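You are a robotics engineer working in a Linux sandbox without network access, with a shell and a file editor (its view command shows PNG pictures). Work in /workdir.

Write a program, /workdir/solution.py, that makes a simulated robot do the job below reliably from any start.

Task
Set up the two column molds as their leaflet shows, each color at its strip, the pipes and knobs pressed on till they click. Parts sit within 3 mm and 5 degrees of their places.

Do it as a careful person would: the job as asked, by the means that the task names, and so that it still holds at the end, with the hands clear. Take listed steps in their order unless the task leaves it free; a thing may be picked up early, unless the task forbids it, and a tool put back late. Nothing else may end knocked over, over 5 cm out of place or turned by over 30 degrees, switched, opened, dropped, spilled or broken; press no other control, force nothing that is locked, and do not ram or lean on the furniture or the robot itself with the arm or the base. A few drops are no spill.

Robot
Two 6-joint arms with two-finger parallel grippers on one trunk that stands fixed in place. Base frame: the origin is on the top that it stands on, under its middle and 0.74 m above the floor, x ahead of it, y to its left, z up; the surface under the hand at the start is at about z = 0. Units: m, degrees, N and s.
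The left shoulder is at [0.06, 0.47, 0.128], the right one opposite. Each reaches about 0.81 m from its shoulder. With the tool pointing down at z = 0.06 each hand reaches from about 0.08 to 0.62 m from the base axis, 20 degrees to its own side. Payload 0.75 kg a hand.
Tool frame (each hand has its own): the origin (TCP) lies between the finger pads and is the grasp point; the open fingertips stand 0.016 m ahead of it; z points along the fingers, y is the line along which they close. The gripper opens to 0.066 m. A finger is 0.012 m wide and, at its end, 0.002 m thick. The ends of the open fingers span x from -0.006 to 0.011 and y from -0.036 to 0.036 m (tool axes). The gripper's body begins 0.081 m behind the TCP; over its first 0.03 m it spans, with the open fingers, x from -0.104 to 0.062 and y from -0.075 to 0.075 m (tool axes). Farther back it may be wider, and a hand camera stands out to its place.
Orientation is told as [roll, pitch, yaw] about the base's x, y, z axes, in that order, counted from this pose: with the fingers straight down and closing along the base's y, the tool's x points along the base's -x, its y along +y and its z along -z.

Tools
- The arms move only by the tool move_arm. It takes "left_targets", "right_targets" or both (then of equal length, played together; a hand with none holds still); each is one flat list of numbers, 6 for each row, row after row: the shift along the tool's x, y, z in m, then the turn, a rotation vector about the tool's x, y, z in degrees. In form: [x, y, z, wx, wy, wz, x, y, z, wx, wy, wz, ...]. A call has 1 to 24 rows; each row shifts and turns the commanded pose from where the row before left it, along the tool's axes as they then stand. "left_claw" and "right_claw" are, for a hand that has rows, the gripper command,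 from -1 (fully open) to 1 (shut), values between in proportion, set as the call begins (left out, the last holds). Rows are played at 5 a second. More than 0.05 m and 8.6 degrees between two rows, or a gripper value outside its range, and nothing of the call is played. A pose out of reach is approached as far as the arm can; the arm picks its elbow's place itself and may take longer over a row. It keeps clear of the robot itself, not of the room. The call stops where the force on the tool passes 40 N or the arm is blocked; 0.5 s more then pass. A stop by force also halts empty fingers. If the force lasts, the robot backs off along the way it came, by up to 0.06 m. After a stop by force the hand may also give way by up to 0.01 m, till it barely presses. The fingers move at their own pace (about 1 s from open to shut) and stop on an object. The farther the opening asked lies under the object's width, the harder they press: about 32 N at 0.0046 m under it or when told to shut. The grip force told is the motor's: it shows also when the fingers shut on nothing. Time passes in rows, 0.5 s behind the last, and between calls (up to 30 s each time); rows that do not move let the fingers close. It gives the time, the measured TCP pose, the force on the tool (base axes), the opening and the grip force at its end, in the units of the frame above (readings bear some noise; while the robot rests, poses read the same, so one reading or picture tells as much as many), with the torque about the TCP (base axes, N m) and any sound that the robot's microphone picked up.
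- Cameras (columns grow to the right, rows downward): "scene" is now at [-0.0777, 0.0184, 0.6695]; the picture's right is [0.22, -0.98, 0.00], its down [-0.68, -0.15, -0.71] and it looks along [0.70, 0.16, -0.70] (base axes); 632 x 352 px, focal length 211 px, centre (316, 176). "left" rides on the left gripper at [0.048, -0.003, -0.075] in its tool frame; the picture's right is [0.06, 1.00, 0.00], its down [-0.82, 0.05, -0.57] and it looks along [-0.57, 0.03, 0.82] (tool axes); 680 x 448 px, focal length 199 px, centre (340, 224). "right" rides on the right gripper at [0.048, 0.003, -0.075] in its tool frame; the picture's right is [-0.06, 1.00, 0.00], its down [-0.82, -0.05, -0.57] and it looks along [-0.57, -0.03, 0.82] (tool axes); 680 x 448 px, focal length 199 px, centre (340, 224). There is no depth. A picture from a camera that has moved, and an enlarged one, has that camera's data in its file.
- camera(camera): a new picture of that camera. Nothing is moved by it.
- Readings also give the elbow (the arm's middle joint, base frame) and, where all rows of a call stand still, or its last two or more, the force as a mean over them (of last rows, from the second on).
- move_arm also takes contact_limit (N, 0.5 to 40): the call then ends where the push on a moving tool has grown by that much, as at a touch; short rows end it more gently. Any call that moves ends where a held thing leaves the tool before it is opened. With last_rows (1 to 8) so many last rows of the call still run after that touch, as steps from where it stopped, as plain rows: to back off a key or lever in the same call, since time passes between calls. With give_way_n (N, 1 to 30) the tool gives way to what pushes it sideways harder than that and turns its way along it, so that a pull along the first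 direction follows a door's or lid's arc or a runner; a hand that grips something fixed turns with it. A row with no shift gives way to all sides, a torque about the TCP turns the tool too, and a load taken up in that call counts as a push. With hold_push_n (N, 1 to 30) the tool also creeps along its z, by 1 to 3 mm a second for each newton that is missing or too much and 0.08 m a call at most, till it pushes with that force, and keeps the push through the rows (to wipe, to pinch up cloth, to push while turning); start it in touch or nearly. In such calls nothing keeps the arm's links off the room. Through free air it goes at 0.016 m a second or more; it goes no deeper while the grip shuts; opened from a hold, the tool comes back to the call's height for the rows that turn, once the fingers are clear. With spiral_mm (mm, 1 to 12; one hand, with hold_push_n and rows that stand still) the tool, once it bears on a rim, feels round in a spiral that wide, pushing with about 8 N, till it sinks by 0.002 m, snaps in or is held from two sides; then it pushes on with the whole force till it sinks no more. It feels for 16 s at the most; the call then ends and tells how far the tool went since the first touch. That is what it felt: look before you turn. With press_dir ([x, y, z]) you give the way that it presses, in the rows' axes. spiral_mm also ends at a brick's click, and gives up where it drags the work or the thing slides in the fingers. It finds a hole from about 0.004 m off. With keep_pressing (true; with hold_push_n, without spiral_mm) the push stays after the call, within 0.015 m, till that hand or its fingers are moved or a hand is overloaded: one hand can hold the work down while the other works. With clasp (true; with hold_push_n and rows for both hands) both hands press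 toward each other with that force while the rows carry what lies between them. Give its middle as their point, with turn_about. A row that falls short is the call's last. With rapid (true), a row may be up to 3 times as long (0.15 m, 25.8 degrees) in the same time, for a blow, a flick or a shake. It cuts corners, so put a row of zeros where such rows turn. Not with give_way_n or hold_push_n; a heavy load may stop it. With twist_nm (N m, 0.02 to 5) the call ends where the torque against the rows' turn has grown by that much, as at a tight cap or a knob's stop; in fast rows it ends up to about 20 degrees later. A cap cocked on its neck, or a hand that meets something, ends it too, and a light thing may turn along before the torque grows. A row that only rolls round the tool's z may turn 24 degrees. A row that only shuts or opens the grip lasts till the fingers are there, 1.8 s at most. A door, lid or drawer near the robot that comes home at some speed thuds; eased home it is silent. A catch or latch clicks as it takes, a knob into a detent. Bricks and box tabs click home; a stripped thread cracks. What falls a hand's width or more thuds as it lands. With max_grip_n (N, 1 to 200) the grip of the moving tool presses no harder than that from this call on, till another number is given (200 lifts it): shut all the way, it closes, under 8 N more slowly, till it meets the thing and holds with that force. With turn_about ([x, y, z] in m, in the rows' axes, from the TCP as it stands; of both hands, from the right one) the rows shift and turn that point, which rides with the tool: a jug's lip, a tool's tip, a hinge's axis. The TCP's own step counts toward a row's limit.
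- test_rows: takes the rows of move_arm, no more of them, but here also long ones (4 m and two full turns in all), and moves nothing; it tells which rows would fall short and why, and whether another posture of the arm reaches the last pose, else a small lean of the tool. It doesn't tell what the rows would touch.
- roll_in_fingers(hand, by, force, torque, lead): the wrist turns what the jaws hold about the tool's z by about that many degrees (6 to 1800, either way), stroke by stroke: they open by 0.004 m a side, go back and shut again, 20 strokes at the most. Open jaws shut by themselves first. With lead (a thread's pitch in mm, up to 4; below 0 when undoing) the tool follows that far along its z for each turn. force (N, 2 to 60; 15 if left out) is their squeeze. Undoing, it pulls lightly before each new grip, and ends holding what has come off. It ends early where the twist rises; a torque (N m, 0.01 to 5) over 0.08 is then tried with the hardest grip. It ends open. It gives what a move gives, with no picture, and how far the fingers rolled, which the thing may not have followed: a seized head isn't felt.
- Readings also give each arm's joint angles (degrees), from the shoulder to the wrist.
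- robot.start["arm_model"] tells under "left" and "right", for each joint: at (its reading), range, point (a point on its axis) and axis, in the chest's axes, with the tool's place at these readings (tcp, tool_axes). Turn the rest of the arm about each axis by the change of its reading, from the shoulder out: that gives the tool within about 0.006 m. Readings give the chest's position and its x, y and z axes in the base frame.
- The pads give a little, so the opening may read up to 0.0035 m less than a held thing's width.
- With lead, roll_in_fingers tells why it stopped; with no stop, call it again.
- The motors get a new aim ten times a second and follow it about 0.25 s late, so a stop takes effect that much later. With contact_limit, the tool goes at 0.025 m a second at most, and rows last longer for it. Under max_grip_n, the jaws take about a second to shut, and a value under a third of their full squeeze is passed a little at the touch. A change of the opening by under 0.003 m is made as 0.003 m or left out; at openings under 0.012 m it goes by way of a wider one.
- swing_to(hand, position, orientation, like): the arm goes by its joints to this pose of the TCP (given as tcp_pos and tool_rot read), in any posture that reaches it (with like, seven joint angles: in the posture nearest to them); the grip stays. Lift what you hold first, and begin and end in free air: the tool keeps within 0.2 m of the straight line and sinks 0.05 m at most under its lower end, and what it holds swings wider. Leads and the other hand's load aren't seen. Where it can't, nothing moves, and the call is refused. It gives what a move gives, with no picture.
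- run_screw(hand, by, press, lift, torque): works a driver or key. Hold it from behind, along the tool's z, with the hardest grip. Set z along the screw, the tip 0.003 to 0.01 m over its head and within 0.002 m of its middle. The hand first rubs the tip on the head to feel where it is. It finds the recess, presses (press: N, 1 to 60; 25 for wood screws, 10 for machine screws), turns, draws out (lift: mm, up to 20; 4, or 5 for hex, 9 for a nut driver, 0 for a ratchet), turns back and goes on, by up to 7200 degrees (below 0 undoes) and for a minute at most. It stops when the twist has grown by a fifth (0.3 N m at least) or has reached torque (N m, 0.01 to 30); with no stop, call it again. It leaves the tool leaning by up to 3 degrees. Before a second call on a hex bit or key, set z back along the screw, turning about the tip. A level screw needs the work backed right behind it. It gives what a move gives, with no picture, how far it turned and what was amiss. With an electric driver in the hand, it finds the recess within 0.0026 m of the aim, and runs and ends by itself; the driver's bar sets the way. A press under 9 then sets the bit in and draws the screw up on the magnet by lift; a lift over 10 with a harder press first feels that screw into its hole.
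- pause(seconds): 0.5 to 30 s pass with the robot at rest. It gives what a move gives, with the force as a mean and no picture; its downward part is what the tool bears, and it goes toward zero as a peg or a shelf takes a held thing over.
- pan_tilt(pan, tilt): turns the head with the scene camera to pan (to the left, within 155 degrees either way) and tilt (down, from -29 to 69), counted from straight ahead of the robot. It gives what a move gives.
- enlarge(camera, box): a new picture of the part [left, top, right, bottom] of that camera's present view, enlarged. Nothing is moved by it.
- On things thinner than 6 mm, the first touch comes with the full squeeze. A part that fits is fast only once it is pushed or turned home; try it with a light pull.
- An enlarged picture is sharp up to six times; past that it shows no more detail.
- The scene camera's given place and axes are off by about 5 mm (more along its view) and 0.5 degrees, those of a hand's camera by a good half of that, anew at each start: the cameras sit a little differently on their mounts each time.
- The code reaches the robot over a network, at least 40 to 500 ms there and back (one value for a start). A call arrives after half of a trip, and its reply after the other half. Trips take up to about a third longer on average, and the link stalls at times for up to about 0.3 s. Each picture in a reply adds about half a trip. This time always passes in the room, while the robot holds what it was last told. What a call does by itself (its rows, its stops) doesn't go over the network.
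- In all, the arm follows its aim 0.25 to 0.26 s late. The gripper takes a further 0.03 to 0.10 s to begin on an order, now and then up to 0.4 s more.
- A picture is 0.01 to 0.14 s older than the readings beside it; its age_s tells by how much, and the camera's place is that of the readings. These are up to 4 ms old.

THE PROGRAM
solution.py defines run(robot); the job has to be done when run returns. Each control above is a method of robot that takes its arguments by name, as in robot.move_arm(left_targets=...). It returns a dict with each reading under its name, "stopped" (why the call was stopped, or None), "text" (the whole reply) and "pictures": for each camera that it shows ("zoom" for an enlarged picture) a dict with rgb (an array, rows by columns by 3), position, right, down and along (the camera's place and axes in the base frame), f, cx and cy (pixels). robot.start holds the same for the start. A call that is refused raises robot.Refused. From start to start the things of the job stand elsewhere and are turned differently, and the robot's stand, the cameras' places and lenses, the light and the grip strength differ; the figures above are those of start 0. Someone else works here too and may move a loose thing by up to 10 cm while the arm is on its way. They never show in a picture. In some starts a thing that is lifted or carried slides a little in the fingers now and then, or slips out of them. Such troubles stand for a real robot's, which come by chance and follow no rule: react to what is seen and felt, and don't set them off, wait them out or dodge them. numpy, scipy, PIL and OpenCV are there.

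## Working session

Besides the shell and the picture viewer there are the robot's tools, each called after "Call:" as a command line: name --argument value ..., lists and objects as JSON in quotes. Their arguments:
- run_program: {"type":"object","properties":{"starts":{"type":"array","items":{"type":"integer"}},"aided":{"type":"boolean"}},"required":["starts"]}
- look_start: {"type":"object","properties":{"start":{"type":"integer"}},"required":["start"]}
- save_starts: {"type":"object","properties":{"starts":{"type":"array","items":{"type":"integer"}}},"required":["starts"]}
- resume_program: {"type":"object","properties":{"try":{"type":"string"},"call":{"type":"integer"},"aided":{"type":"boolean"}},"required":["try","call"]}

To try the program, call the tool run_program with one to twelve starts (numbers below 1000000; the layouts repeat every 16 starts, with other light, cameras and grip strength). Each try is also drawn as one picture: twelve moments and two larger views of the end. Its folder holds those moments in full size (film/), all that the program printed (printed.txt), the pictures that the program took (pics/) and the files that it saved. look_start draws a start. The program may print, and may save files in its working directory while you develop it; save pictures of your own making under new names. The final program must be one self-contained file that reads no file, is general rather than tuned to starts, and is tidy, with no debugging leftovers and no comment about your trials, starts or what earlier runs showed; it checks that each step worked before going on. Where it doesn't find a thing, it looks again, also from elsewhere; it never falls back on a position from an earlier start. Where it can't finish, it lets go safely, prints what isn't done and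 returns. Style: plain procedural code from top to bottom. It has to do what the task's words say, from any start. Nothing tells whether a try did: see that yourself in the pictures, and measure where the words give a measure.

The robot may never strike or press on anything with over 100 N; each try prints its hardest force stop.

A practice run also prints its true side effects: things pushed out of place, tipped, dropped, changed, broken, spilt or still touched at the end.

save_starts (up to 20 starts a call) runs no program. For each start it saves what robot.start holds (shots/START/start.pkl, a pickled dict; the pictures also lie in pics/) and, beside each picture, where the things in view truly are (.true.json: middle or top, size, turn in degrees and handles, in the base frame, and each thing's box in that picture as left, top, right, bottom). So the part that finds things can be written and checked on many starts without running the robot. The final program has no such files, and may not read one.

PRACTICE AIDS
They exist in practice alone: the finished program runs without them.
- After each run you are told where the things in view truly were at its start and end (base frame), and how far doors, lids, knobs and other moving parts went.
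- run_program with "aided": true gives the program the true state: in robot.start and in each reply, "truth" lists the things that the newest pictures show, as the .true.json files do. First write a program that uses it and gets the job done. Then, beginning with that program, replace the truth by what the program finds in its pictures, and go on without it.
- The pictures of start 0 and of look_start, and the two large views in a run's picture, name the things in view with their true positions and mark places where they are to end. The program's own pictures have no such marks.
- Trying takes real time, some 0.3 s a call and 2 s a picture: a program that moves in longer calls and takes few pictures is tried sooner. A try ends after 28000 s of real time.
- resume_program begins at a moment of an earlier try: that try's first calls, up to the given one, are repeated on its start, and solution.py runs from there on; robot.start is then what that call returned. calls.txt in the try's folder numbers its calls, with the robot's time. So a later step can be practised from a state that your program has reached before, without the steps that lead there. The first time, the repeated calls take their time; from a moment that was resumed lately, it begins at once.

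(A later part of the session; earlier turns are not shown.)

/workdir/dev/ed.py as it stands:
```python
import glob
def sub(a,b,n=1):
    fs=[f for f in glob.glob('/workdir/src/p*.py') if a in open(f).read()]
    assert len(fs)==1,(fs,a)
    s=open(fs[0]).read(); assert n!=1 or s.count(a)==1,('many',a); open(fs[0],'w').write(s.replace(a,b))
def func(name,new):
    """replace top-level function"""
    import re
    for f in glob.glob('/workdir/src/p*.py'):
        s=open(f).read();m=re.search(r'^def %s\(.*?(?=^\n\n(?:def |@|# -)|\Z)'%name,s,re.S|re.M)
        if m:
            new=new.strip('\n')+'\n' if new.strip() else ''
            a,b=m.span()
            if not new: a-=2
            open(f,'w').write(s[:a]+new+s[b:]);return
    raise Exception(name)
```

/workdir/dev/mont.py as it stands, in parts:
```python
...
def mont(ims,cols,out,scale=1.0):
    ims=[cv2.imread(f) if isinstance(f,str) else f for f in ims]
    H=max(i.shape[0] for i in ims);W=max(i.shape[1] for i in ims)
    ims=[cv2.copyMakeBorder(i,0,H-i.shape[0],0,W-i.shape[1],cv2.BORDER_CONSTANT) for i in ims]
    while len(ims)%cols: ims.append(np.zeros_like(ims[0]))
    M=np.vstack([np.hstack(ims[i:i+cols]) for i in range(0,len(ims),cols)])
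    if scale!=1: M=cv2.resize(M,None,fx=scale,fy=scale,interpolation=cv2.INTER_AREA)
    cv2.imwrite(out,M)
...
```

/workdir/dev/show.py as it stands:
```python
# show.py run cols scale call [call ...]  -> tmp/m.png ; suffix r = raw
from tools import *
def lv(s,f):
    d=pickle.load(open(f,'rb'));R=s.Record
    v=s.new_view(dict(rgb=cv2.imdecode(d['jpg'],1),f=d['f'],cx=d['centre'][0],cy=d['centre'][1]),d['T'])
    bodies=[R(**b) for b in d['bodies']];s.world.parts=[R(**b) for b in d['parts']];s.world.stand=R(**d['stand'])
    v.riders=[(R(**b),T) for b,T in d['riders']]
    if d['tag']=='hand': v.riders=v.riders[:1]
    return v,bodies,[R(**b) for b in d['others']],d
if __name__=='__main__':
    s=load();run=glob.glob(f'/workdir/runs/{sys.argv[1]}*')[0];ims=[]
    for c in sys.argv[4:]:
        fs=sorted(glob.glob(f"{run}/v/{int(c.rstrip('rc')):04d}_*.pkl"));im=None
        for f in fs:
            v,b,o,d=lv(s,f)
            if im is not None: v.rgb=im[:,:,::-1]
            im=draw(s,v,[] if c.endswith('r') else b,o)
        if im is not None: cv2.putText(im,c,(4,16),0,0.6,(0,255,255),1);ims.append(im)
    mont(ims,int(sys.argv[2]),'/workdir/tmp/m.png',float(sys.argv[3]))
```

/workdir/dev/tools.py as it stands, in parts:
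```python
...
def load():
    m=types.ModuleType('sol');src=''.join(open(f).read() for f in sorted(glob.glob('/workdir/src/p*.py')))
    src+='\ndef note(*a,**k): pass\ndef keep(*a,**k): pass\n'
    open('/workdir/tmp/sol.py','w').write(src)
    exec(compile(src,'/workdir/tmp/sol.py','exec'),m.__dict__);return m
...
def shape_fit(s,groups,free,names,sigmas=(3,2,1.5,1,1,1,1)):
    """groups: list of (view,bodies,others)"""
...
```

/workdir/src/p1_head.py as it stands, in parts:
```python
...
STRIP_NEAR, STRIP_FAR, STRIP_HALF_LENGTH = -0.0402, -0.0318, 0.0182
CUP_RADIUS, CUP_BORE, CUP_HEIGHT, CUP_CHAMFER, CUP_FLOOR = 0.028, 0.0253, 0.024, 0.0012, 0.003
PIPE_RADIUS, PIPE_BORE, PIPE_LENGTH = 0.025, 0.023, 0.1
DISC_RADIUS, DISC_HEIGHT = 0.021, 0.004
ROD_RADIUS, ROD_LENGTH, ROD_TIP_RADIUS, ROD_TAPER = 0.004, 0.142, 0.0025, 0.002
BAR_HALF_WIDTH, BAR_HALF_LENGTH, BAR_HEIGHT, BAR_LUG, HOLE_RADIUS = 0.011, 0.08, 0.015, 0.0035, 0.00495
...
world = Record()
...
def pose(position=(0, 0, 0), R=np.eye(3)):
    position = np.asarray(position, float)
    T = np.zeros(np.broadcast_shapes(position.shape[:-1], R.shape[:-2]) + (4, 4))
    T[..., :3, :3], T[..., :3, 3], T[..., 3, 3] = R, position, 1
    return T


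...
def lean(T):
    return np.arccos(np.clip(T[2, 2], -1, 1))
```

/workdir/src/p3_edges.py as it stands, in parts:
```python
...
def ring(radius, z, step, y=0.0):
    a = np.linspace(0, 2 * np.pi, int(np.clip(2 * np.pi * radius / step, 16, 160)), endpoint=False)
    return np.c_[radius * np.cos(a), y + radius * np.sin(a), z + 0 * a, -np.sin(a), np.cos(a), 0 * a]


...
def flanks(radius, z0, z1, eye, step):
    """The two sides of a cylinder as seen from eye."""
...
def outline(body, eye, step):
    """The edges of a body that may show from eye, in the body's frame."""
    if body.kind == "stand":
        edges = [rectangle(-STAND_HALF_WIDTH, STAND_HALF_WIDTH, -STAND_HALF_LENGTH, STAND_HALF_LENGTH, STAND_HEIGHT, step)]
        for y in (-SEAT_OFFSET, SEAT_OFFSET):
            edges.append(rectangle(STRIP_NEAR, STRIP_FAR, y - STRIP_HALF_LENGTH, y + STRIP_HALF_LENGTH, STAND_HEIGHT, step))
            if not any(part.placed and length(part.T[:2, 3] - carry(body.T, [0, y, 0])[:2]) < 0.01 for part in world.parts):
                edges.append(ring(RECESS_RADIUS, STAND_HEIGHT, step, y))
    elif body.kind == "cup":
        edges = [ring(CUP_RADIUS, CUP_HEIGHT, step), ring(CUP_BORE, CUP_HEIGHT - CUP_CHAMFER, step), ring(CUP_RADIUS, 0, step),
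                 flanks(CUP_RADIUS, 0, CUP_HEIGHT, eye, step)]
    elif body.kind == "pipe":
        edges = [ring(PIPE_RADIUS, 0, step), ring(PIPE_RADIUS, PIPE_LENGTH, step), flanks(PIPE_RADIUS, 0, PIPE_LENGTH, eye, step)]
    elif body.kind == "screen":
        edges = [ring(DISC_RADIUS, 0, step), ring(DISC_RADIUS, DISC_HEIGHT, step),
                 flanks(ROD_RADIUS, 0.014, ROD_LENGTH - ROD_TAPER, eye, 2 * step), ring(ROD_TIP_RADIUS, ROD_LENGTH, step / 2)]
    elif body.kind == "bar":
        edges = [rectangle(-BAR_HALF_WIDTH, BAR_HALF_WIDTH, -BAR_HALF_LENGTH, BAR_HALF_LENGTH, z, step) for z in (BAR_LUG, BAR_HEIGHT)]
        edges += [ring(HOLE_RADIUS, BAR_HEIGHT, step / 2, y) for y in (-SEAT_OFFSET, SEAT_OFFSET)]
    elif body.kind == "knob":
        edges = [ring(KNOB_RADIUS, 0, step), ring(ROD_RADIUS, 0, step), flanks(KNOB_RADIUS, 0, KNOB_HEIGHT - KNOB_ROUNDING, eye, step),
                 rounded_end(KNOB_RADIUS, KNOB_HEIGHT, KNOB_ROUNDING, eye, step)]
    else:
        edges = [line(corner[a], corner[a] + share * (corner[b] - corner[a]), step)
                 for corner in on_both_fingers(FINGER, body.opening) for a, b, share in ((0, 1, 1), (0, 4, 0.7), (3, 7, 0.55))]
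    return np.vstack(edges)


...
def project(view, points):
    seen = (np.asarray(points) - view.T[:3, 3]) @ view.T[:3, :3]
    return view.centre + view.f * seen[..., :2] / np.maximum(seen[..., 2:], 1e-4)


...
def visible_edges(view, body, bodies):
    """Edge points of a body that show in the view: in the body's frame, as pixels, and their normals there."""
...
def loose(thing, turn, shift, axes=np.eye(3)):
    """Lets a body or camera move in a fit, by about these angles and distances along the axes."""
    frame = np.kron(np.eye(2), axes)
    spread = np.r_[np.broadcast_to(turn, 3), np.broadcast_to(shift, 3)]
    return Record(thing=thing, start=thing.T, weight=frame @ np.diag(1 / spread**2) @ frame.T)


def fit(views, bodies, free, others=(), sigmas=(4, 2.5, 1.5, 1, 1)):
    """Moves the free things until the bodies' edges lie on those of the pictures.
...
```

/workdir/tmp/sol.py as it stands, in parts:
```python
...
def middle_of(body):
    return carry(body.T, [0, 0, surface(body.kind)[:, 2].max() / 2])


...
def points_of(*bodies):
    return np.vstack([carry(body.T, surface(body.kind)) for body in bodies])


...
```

Call:
resume_program --try "012_start5" --call 93 --aided true

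```text
start 5: the program ran to its end; ended at 358 s after 178 calls; force stops 0; side effects: none; picture: runs/015_start5/film.png
truly, at the start (base frame, m): pipe end cup middle [0.335, 0.248, 0.012], turned -157.0 degrees; pink flower screen middle [0.266, 0.149, 0.071], turned -15.0 degrees; pipe end cup middle [0.26, -0.125, 0.012], turned -130.0 degrees; blue star screen middle [0.125, 0.113, 0.071], turned 162.0 degrees; wooden guide bar middle [0.471, 0.107, 0.008], turned 71.0 degrees; clear mold pipe middle [0.46, 0.33, 0.025], turned 178.0 degrees; pink pull knob middle [0.266, 0.068, 0.01], turned -2.0 degrees; clear mold pipe middle [0.377, -0.08, 0.025], turned -8.0 degrees; blue pull knob middle [0.199, -0.034, 0.01], turned 166.0 degrees; column mold stand middle [0.365, 0.1, 0.011], turned -90.0 degrees; heart block middle [0.375, -0.2, 0.014], turned -93.0 degrees; letter n block middle [0.305, -0.2, 0.014], turned -94.0 degrees; letter o block middle [0.375, -0.255, 0.014], turned -87.0 degrees; letter p block middle [0.305, -0.255, 0.014], turned -85.0 degrees; column mold leaflet middle [0.629, 0.1, 0.133], turned -90.0 degrees; red clamp nut middle [0.27, -0.35, 0.007], turned 0.0 degrees
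truly, at the end (base frame, m): pipe end cup middle [0.365, 0.055, 0.024], turned -156.0 degrees; pink flower screen middle [0.266, 0.149, 0.071], turned -15.0 degrees; pipe end cup middle [0.364, 0.147, 0.024], turned 110.0 degrees; blue star screen middle [0.364, 0.056, 0.089], turned -164.0 degrees; wooden guide bar middle [0.471, 0.107, 0.008], turned 71.0 degrees; clear mold pipe middle [0.364, 0.147, 0.068], turned 41.0 degrees; pink pull knob middle [0.266, 0.068, 0.01], turned -2.0 degrees; clear mold pipe middle [0.365, 0.055, 0.068], turned -143.0 degrees; blue pull knob middle [0.199, -0.034, 0.01], turned 166.0 degrees; embosser bed middle [0.365, -0.39, 0.022], turned -90.0 degrees; clamp frame middle [0.47, -0.39, 0.005], turned -90.0 degrees; red clamp nut middle [0.27, -0.43, 0.007], turned 0.0 degrees; embosser leaflet middle [0.629, -0.39, 0.133], turned -90.0 degrees; red clamp nut middle [0.27, -0.35, 0.007], turned 0.0 degrees; letter o block middle [0.375, -0.255, 0.014], turned -87.0 degrees; letter p block middle [0.305, -0.255, 0.014], turned -85.0 degrees
```

```bash
cd /workdir && grep -v "steer" runs/015_start5/log.txt | cut -c1-170; grep -c steer runs/015_start5/log.txt
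```

```text
93 ==== STEP (cup pink) clock 0 real 0
97 follow [-0.000 0.000 0.000 0.000 -0.000 -0.000] 0.98
97 plan cup pink left 15.00 3.83 True
100 look cup [-0.087 0.035 -0.131] [0.27 -0.41 0.77] 0.82 0.98 251
102 look cup [-0.024 -0.015 0.032] [-0.089 0.083 -0.227] 0.84 0.97 192
105 look cup [-0.021 -0.033 0.111] [0.103 0.069 0.199] 0.85 0.95 187
111 gripped 0.055 [-0.177 -0.322 -0.007] [-2.0 1.5 1.6]
113 in hand cup [0.209 0.297 0.056] [-0.099 -0.281 0.505] 0.98 186 0.055
116 sight [0.098 0.012 0.077] [-0.44 0.86 -0.18] ((stand 157 1.00))
116 in hand cup [-0.058 -0.270 -0.016] [-0.047 0.047 -0.046] 0.96 187 0.055
117 ==== STEP (in cuppink) clock 153.90 real 22
118 sight [-0.123 -0.054 0.030] [0.308 -0.064 -0.080] ((stand 173 0.99))
118 in hand cup [0.270 -0.256 0.075] [-0.059 -0.090 0.014] 0.95 187 0.055
120 entry cup 0 2.05 [0.38 -0.76] [-4.1 3.8 4.1]
122 sight [0.061 -0.004 -0.015] [0.02 -0.23 0.64] ((stand 183 0.99))
122 in hand cup [-0.197 0.112 -0.054] [0.033 0.046 -0.016] 0.95 187 0.055
125 entry cup 1 4.95 [-1.1 1.3] [-0.1 -0.3 1.9]
126   press 4 [0.338 0.336 -0.071] [0.072 0.490 0.323] [4.5 -4.1 8.7] False
130 sight [0.050 -0.073 -0.007] [-0.199 -0.141 -0.494] ((stand 240 1.00) (cup 189 0.98))
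130 placed cup pink [0.300 0.038 -0.059] 3.15 0.98
130 ==== STEP (pipe blue) clock 169.30 real 34
134 follow [0.000 0.000 -0.000 0.000 -0.000 -0.000] 0.99
134 plan pipe blue left 60.00 1.11 True
137 look pipe [-0.021 -0.148 0.164] [-1.4 0.9 -0.3] 0.674 0.674 190
139 look pipe [0.029 0.202 -0.205] [0.0 -1.3 2.4] 0.79 0.79 160
143 look pipe [0.016 0.112 0.001] [-0.151 -0.053 -0.294] 0.82 0.82 160
147 gripped 0.048 [-0.371 0.314 0.092] [2.2 1.2 1.6]
149 in hand pipe [0.015 0.310 0.026] [2.0 -0.1 5.1] 0.70 164 0.048
152 sight [0.193 0.046 0.125] [0.4 1.0 0.3] ((stand 115 0.83) (cup 92 0.96))
152 in hand pipe [0.002 -0.180 0.013] [1.5 -0.2 -1.2] 0.81 164 0.048
153 ==== STEP (in pipeblue) clock 202.20 real 57
154 sight [-0.123 0.000 0.021] [0.433 -0.470 -0.141] ((stand 126 0.85) (cup 97 0.93))
154 in hand pipe [-0.042 -0.015 -0.071] [-0.047 0.138 0.004] 0.79 164 0.048
157 entry pipe 0 6.76 [0.063 0.063] [-3.4 9.0 -0.2]
159   press 5 [-0.425 0.078 0.161] [-0.6 0.1 3.7] [1.6 -4.2 3.2] False
160   press 10 [-0.175 -0.211 -0.006] [-0.4 0.2 3.3] [-0.6 0.1 15.8] False
161 HEARD heard: snap
161   press 15 [-0.030 -0.305 -0.087] [-0.1 -0.1 2.4] [0.9 -0.5 20.7] False
162   press 20 [-0.011 -0.312 -0.060] [0.0 -0.1 2.1] [0.6 1.6 26.7] False
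163   press 25 [0.013 -0.293 -0.072] [0.0 -0.1 2.0] [0.2 2.8 33.0] False
164   press 30 [0.028 -0.325 -0.047] [0.1 0.0 2.0] [2.3 -5.1 37.5] False
168 sight [-0.047 -0.051 0.015] [-0.016 0.130 0.571] ((stand 171 0.94) (pipe 129 0.95))
168 placed pipe blue [-0.2 0.0 3.1] 0.385 0.95
168 ==== STEP (pipe pink) clock 223.40 real 78
173 follow [-0.000 0.000 -0.000 0.000 0.000 -0.000] 0.96
173 lost bar tan 0.565 0.96
174 search bar tan [0.498 0.170 0.008] 0.006 0.405 0.465 0.94
174 search bar tan [0.500 0.170 0.011] 89.99 0.325 0.372 -13.95
174 search bar tan [0.501 0.170 0.008] 179.99 0.535 0.600 20.47
175 search bar tan [0.478 0.111 0.007] 0.007 0.72 0.86 60.97
175 search bar tan [0.486 0.110 0.011] 89.99 0.343 0.536 -10.77
175 search bar tan [0.481 0.112 0.008] 179.97 0.685 0.80 44.47
175 plan pipe pink left 75.00 4.67 False
179 look pipe [-0.000 -0.005 -0.314] [-1.7 -1.4 0.7] 0.85 0.85 226
181 look pipe [0.004 0.085 0.053] [-0.055 0.114 0.441] 0.85 0.85 182
185 look pipe [0.005 0.107 -0.138] [-0.286 0.321 0.032] 0.87 0.87 170
187 gripped 0.049 [-0.162 0.543 0.192] [0.8 -0.1 1.7]
189 in hand pipe [-0.1 -1.2 -0.3] [-0.67 0.26 0.04] 0.72 172 0.049
191 in hand pipe [-0.21 0.17 -0.80] [0.107 0.552 -0.192] 0.78 172 0.049
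201 follow [-0.000 0.000 -0.000 0.000 0.000 -0.000] 0.98
201 lost pipe grey 0.653 2
202 search pipe grey [0.361 0.295 0.023] 89.97 0.70 0.70 47.49
202 plan pipe pink left 60.00 1.39 True
205 look pipe [0.07 -0.00 -0.77] [-1.2 -1.1 0.4] 0.78 0.78 194
207 look pipe [0.074 -0.001 -0.037] [-0.401 0.132 0.418] 0.88 0.88 156
210 look pipe [0.070 -0.001 0.176] [0.268 -0.155 -0.294] 0.89 0.89 164
212 gripped 0.048 [-0.243 -0.059 0.347] [-0.1 -0.0 0.9]
214 in hand pipe [-0.031 0.410 -0.056] [-0.097 -0.014 0.070] 0.77 164 0.048
217 sight [-0.142 0.038 0.135] [-1.4 0.6 -0.6] ((stand 112 0.79) (cup 90 0.90))
217 in hand pipe [-0.033 -0.157 -0.063] [-0.116 0.119 -0.371] 0.77 164 0.048
218 ==== STEP (in pipepink) clock 291.10 real 130
219 sight [-0.023 -0.019 -0.040] [-0.072 0.454 -0.307] ((stand 124 0.84) (cup 97 0.82))
219 in hand pipe [0.149 -0.267 0.256] [-0.14 -0.63 -0.65] 0.86 166 0.048
222 entry pipe 0 3.41 [-2.5 0.6] [-2.6 1.6 4.6]
224   press 5 [-0.345 0.269 -0.068] [-0.8 -0.3 2.2] [2.6 -1.2 10.7] False
225   press 10 [-0.65 0.39 -0.04] [-0.9 -0.3 2.0] [1.7 -0.7 15.4] False
226   press 15 [-0.64 0.40 -0.04] [-1.0 -0.4 1.8] [1.4 -0.6 20.2] False
227 HEARD heard: snap
227   press 20 [-0.68 0.27 0.02] [-0.8 -0.7 1.0] [2.8 -2.2 26.6] False
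228   press 25 [-0.73 0.24 -0.01] [-0.7 -0.7 0.9] [-2.2 0.0 30.9] False
229   press 30 [-0.72 0.27 -0.10] [-0.80 -0.69 0.59] [-2.1 -0.2 34.7] False
233 sight [-0.118 -0.014 0.121] [-1.1 0.5 -1.0] ((stand 150 0.86) (pipe 120 0.97))
233 placed pipe pink [-3.1 0.2 -0.6] 0.75 0.97
233 ==== STEP (screen blue) clock 308.70 real 147
238 follow [0.000 -0.000 -0.000 0.000 0.000 -0.000] 0.98
238 plan screen blue left -7.50 0.091 True
241 look screen [0.01 -0.01 -0.67] [0.036 -0.442 0.244] 0.92 0.92 126
243 look screen [0.0 -0.0 -1.7] [-0.023 0.094 0.205] 0.96 0.96 114
246 look screen [-0.0 -0.0 -3.9] [-0.059 -0.048 0.263] 0.98 0.98 103
248 gripped 0.006 [0.85 -0.70 0.88] [-2.1 -2.1 -0.1]
250 in hand screen [-0.217 -0.056 0.026] [0.044 0.314 -0.395] 1.00 96 0.006
253 sight [0.158 0.095 0.093] [-0.547 0.111 -0.156] ((stand 90 0.90) (pipe 52 0.79))
253 in hand screen [-0.269 -0.101 0.031] [0.016 0.467 -0.371] 0.98 93 0.006
254 ==== STEP (in screenblue) clock 334.90 real 165
255 sight [-0.036 -0.143 -0.012] [0.104 -0.147 0.566] ((stand 93 0.89) (pipe 64 0.78))
255 in hand screen [-0.015 -0.062 0.002] [-0.045 0.076 -0.094] 0.98 93 0.006
258 entry screen 0 6.45 [0.042 -0.403] [1.7 -2.8 2.7]
262   press 4 [-0.216 -0.049 -0.040] [-2.0 3.3 4.6] [-2.5 2.9 3.8] False
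263   press 5 [-0.159 -0.049 -0.047] [-2.0 3.4 4.6] [-1.9 1.1 5.1] False
267 sight [-0.081 0.013 0.040] [0.407 0.034 -0.311] ((stand 199 0.94) (screen 89 0.685))
267 placed screen blue [-3.7 3.9 4.2] 0.147 0.685
271 follow [-0.000 0.000 -0.000 0.000 0.000 -0.000] 0.96
271 END clock 357.20 real 186
46
```

```bash
cd /workdir && python3 dev/show.py 015 3 0.9 143r 149r 154r 143 149 154 233r 255r 267r 233 255 267
```

```text
(no output)
```

View /workdir/tmp/m.png

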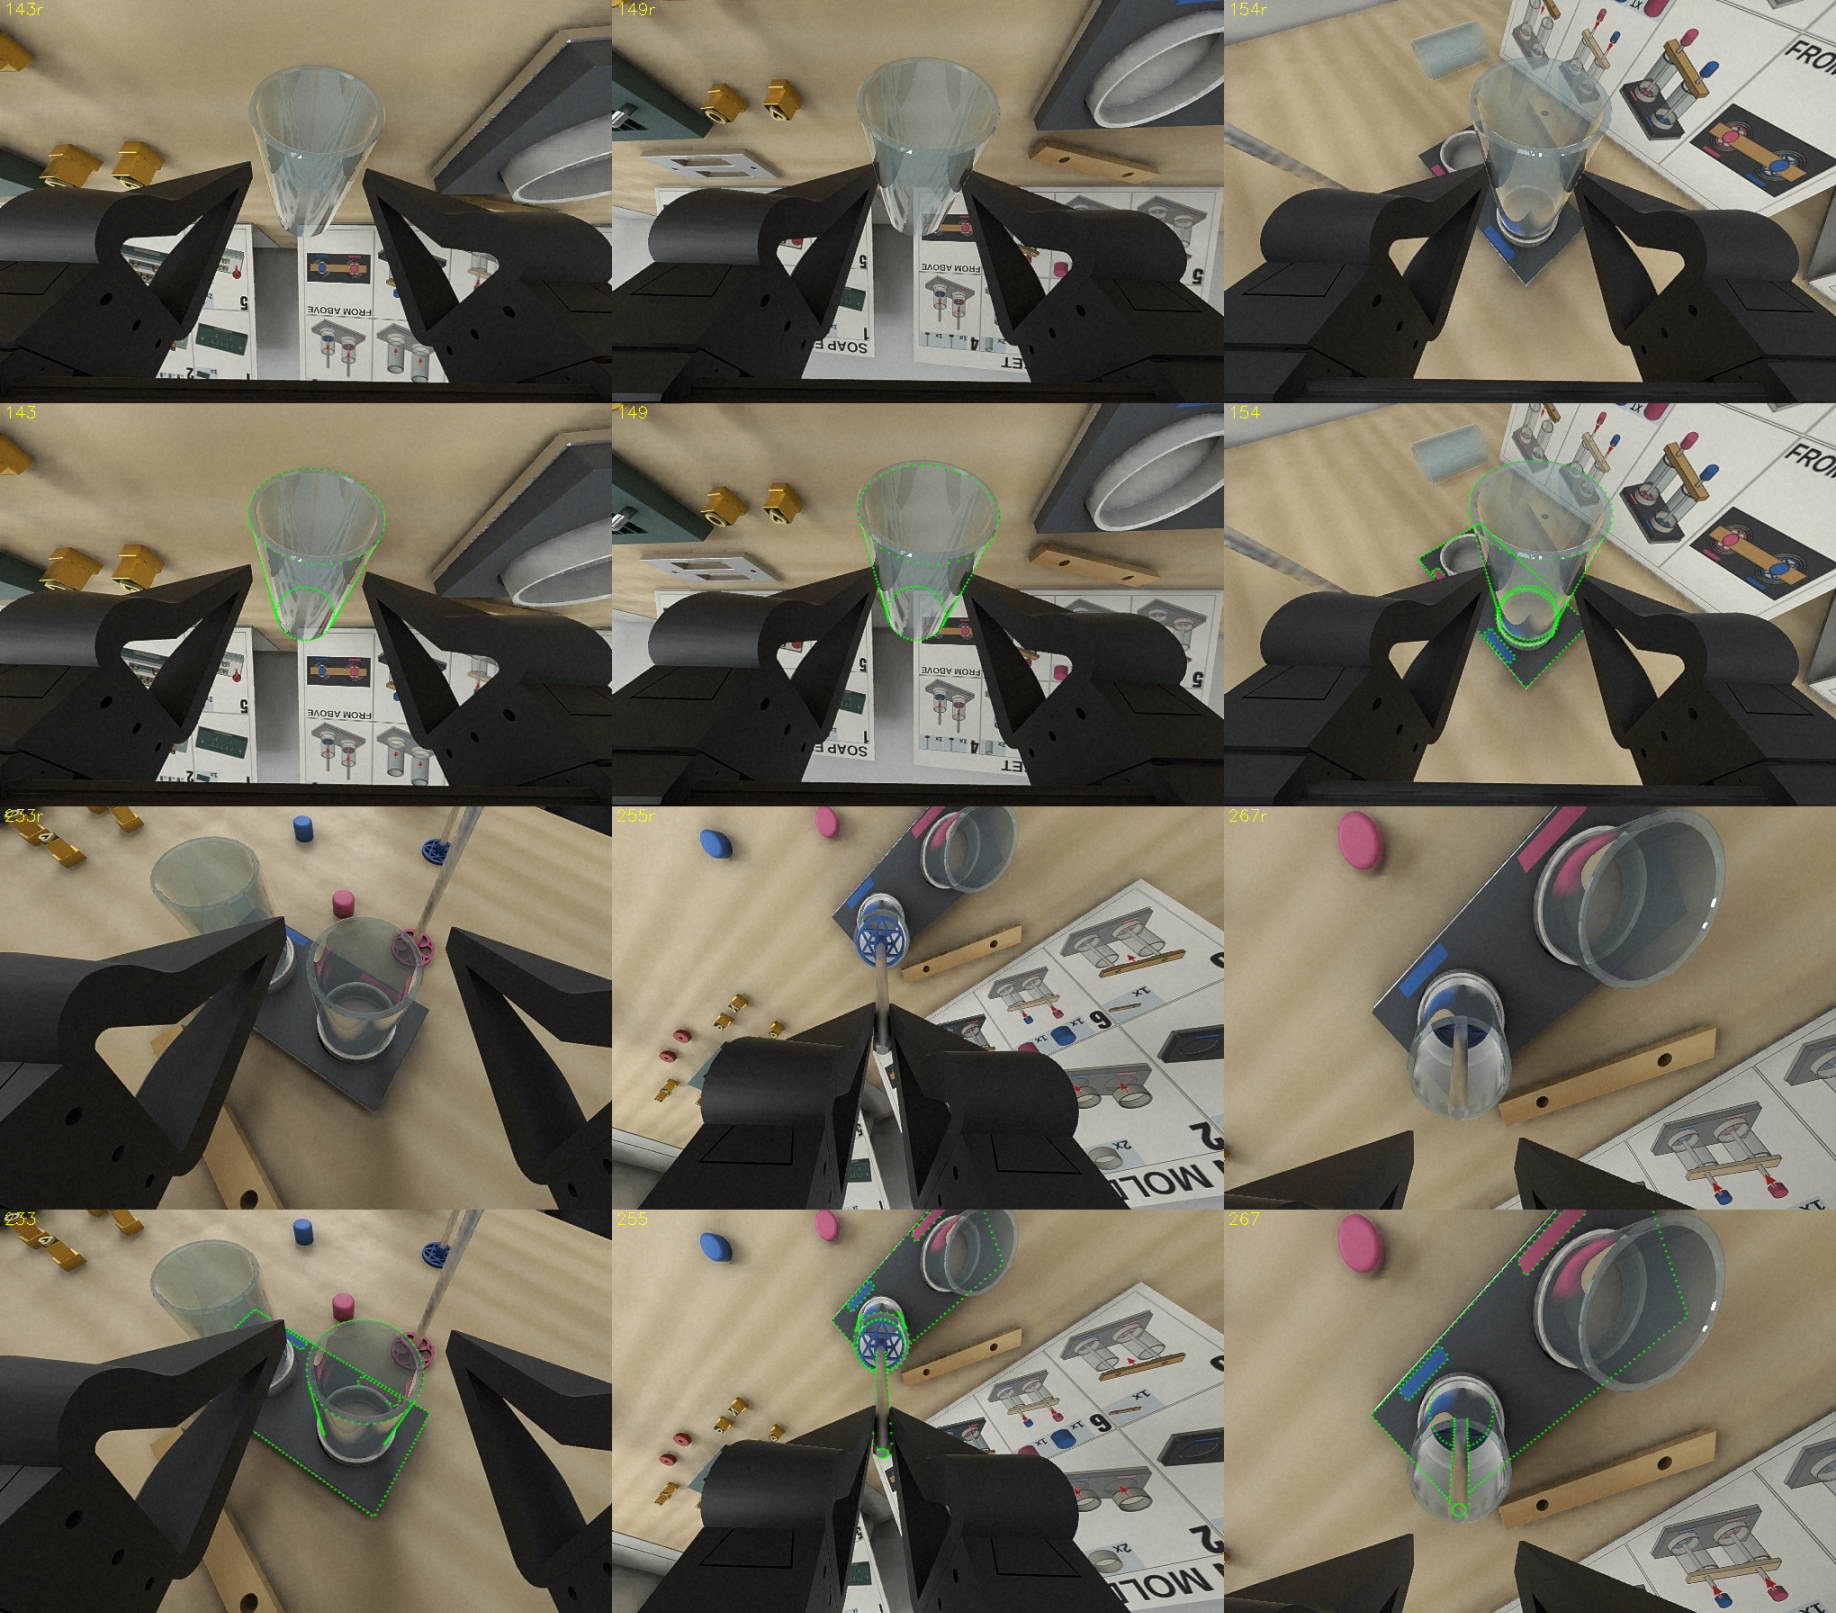

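```bash
cd /workdir && cat > dev/crop.py <<'E'
# crop.py run kind size cols call[o]...   close-ups of a body; suffix o = overlay
from show import *
s=load();ims=[];run=glob.glob(f'/workdir/runs/{sys.argv[1]}*')[0];kind=sys.argv[2];S=int(sys.argv[3])
for c in sys.argv[5:]:
    for f in sorted(glob.glob(f"{run}/v/{int(c.rstrip('o')):04d}_*")):
        v,b,o,d=lv(s,f);x=[x for x in b if x.kind==kind]
        if not x: continue
        uv=s.project(v,s.points_of(x[0]));m=(uv.min(0)+uv.max(0))/2;r=(uv.max(0)-uv.min(0)).max()/2+10;k=S/2/r
        im=cv2.warpAffine(np.ascontiguousarray(v.rgb[:,:,::-1]),np.array([[k,0,S/2-0.5-k*(m[0]-.5)],[0,k,S/2-0.5-k*(m[1]-.5)]]),(S,S),flags=cv2.INTER_CUBIC)
        if c.endswith('o'):
            for u in s.visible_edges(v,x[0],[*b,*o])[1]: cv2.circle(im,tuple(map(int,((u-m)*k+S/2-.5)*16)),20,(0,255,0),-1,cv2.LINE_AA,4)
        cv2.putText(im,c,(4,16),0,0.6,(0,255,255),1);ims.append(im);break
mont(ims,int(sys.argv[4]),'/workdir/tmp/m.png',1)
E
python3 dev/crop.py 015 pipe 600 3 139 149o 154o 168o 233o 219o
```

```text
(no output)
```

View /workdir/tmp/m.png

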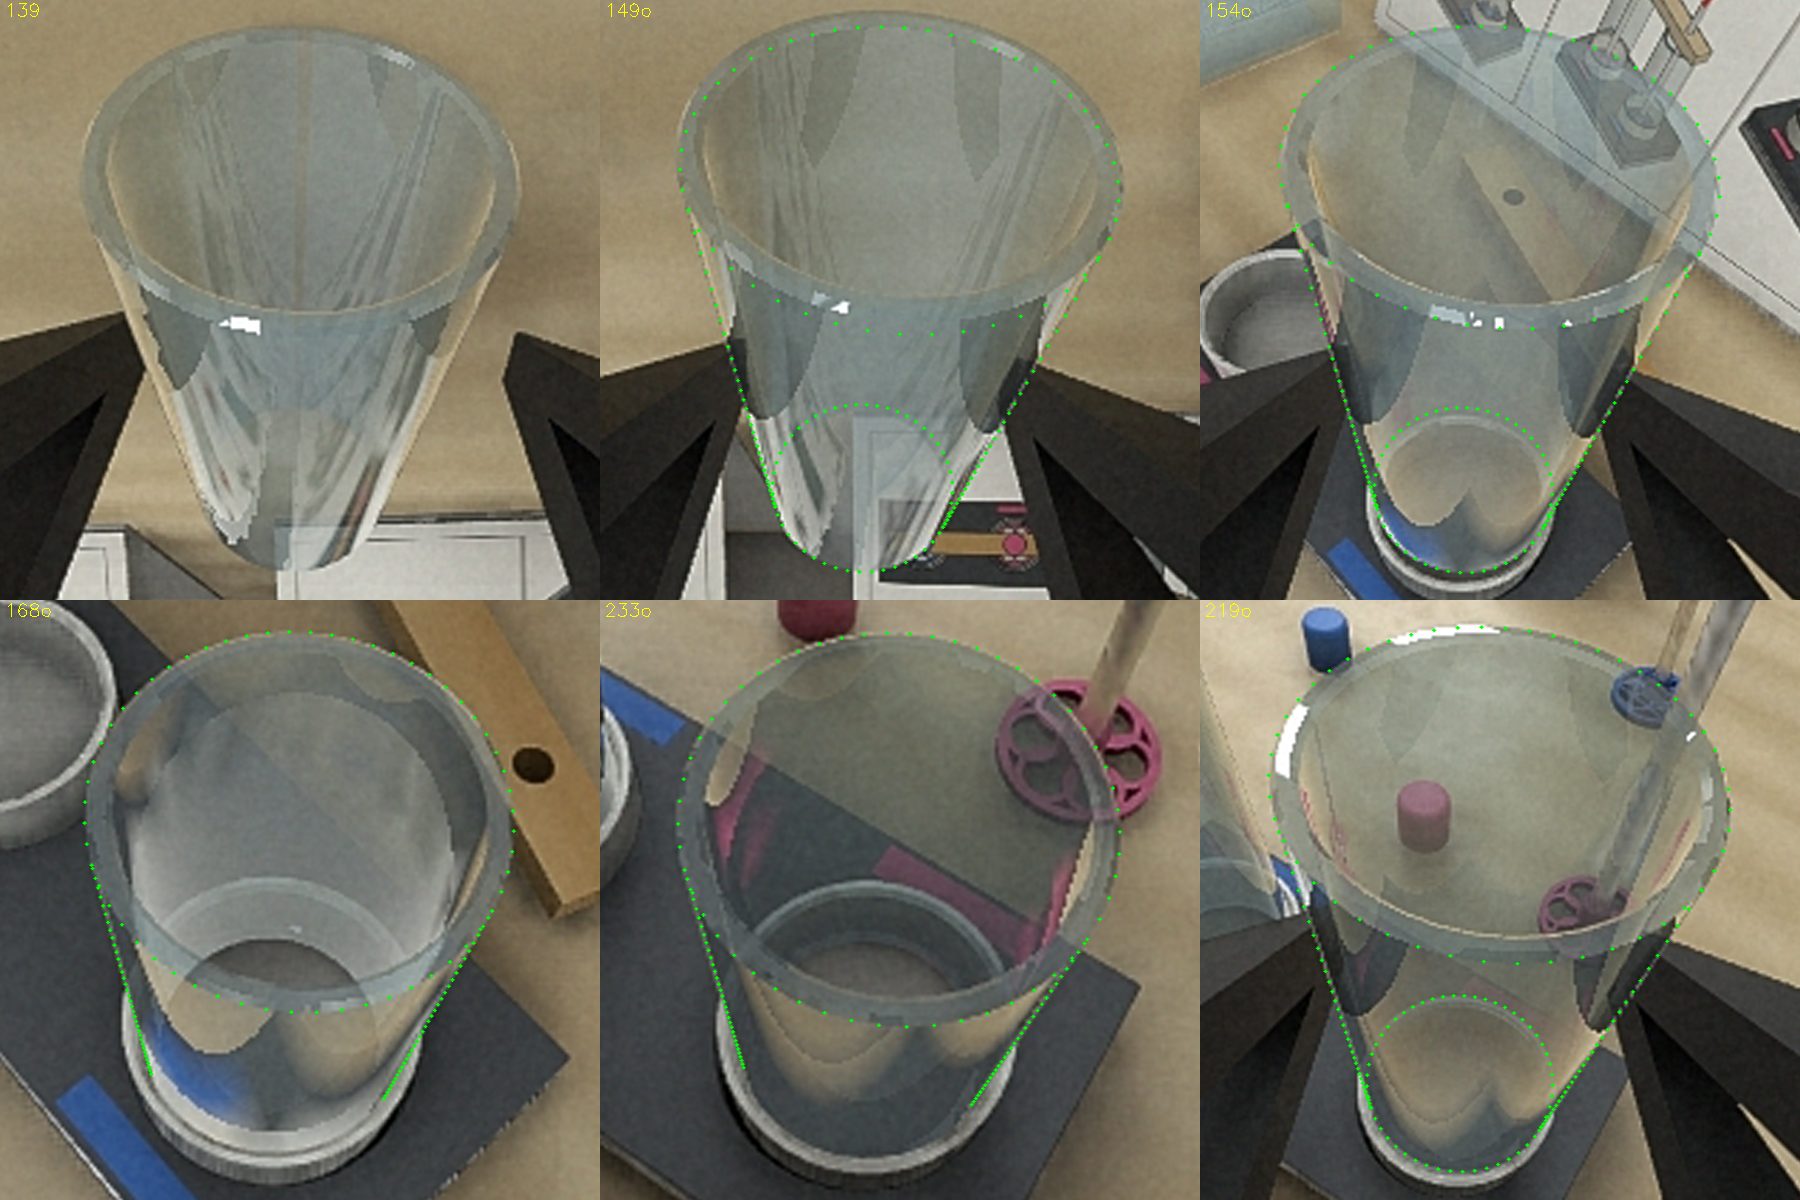

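```bash
cd /workdir && python3 - <<'E'
import sys;sys.path.insert(0,'dev')
from ed import *
sub('0.028, 0.0253, 0.024, 0.0012, 0.003','0.028, 0.0253, 0.024, 0.0012, 0.006')
sub('PIPE_RADIUS, PIPE_BORE, PIPE_LENGTH = 0.025, 0.023, 0.1','PIPE_RADIUS, PIPE_BORE, PIPE_LENGTH, PIPE_CHAMFER = 0.025, 0.0225, 0.1, 0.0005')
sub('''        edges = [ring(PIPE_RADIUS, 0, step), ring(PIPE_RADIUS, PIPE_LENGTH, step), flanks(PIPE_RADIUS, 0, PIPE_LENGTH, eye, step)]
''','''        edges = [flanks(PIPE_RADIUS, 0, PIPE_LENGTH, eye, step)]
        for z, outward in ((0, -1), (PIPE_LENGTH, 1)):
            rim = ring(PIPE_RADIUS, z - outward * PIPE_CHAMFER, step)
            facing = (eye[2] - z) * outward > 0
            edges += [rim, ring(PIPE_BORE, z, step)] if facing else [rim[rim[:, :2] @ eye[:2] > PIPE_RADIUS**2]]
''')
from show import *
s=load();D=s.DEG
G=[];F=[]
for c in (137,139,143,179,181,185,205,207,210):
    f=sorted(glob.glob(f'runs/015*/v/{c:04d}_*'))[0]
    v,b,o,d=lv(s,f)
    p=b[0];G.append((v,[p],o));F.append(s.loose(p,[.3*D,.3*D,3*D],0.003))
shape_fit(s,G,F,['PIPE_BORE','PIPE_CHAMFER','PIPE_LENGTH'],sigmas=(2,1.5,1,1,1,1))
for (v,b,o),f in zip(G,F):
    s.fit([v],b,[f],o,sigmas=(1,));print(s.middle_of(f.thing)*1000,s.lean(f.thing.T)/D,f.thing.support)
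for c in (168,233,267,255):
    f=sorted(glob.glob(f'runs/015*/v/{c:04d}_s*'))[0]
    v,b,o,d=lv(s,f);al=b+o
    for p in al:
        if p.kind=='pipe' and p.placed:
            p.T=s.world.stand.T@s.pose([0,0.046 if p.seat=='pink' else -0.046,0.018]);T0=p.T
            s.fit([v],[p],[s.loose(p,0.2*D,0.002)],[x for x in al if x is not p],sigmas=(3,2,1.5,1,1))
            print(c,p.seat,(p.T[:3,3]-T0[:3,3])*1000,p.support,p.shown)
G=[];F=[]
for c in (241,243,246):
    f=sorted(glob.glob(f'runs/015*/v/{c:04d}_*'))[0]
    v,b,o,d=lv(s,f)
    p=b[0];G.append((v,[p],o));F.append(s.loose(p,[.05*D,.05*D,3*D],[0.003,.003,.0005]))
shape_fit(s,G,F,['DISC_RADIUS','DISC_HEIGHT','ROD_TIP_RADIUS','ROD_RADIUS'],sigmas=(2,1.5,1,1,1,1))
E
```

```text
med 0.363 {'PIPE_BORE': 22.4, 'PIPE_CHAMFER': 0.06, 'PIPE_LENGTH': 100.29}
[384.251 -75.385  22.941] 90.27159501578602 0.5990566037735849
[384.499 -76.43   25.128] 89.84201497135052 0.9248554913294798
[384.519 -76.535  24.857] 89.77068037363085 0.9127906976744186
[466.48  333.249  24.341] 89.95913159682172 0.88
[466.478 333.392  24.787] 90.10655304403093 0.8442211055276382
[466.213 333.592  24.648] 90.25512883247953 0.7934782608695652
[360.521 293.434  23.634] 89.81555597119774 0.8262910798122066
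[360.168 293.637  24.168] 89.83929338541616 0.783625730994152
[360.254 293.5    23.991] 89.66738249629944 0.807909604519774
168 blue [-0.33   0.175 -0.385] 0.856353591160221 181
233 pink [ 0.241  0.338 -0.088] 0.5882352941176471 170
233 blue [-0.582 -0.325 -1.956] 0.4830508474576271 118
267 pink [ 0.332  0.83  -2.526] 0.7878787878787878 165
267 blue [-0.209  0.734 -1.152] 0.8058823529411765 170
255 blue [-0.782  0.253 -0.824] 0.7349397590361446 83
255 pink [-0.867  0.633 -1.603] 0.935064935064935 77
med 0.171 {'DISC_RADIUS': 21.43, 'DISC_HEIGHT': 2.25, 'ROD_TIP_RADIUS': 2.52, 'ROD_RADIUS': 4.06}
```

```bash
cd /workdir && python3 - <<'E'
import pickle,glob
d=pickle.load(open(sorted(glob.glob('runs/015*/v/*'))[-1],'rb'))
for t in d['truth'][:10]: print(t)
E
python3 dev/crop.py 015 screen 600 3 241o 246o 250o 253o 255o 267o
```

```text
{'name': 'pipe end cup', 'centre': [0.365, 0.055, 0.024], 'size': [0.056, 0.056, 0.024], 'yaw': -156.0, 'tilt': 0, 'foot_top_z': [0.012, 0.036]}
{'name': 'pink flower screen', 'centre': [0.266, 0.149, 0.071], 'size': [0.042, 0.042, 0.142], 'yaw': -15.0, 'tilt': 0, 'foot_top_z': [0.0, 0.142]}
{'name': 'pipe end cup', 'centre': [0.364, 0.147, 0.024], 'size': [0.056, 0.056, 0.024], 'yaw': 110.0, 'tilt': 0, 'foot_top_z': [0.012, 0.036]}
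{'name': 'blue star screen', 'centre': [0.364, 0.056, 0.089], 'size': [0.042, 0.042, 0.142], 'yaw': -164.0, 'tilt': 0, 'foot_top_z': [0.018, 0.16]}
{'name': 'wooden guide bar', 'centre': [0.471, 0.107, 0.008], 'size': [0.16, 0.022, 0.015], 'yaw': 71.0, 'tilt': 0, 'foot_top_z': [0.0, 0.015]}
{'name': 'clear mold pipe', 'centre': [0.364, 0.147, 0.068], 'size': [0.05, 0.05, 0.1], 'yaw': 41.0, 'tilt': 0, 'foot_top_z': [0.018, 0.118]}
{'name': 'pink pull knob', 'centre': [0.266, 0.068, 0.01], 'size': [0.022, 0.022, 0.02], 'yaw': -2.0, 'tilt': 0, 'foot_top_z': [0.0, 0.02]}
{'name': 'clear mold pipe', 'centre': [0.365, 0.055, 0.068], 'size': [0.05, 0.05, 0.1], 'yaw': -143.0, 'tilt': 0, 'foot_top_z': [0.018, 0.118]}
{'name': 'blue pull knob', 'centre': [0.199, -0.034, 0.01], 'size': [0.022, 0.022, 0.02], 'yaw': 166.0, 'tilt': 0, 'foot_top_z': [0.0, 0.02]}
{'name': 'embosser bed', 'centre': [0.365, -0.39, 0.022], 'size': [0.164, 0.076, 0.045], 'yaw': -90.0, 'tilt': 0, 'foot_top_z': [0.0, 0.045]}
```

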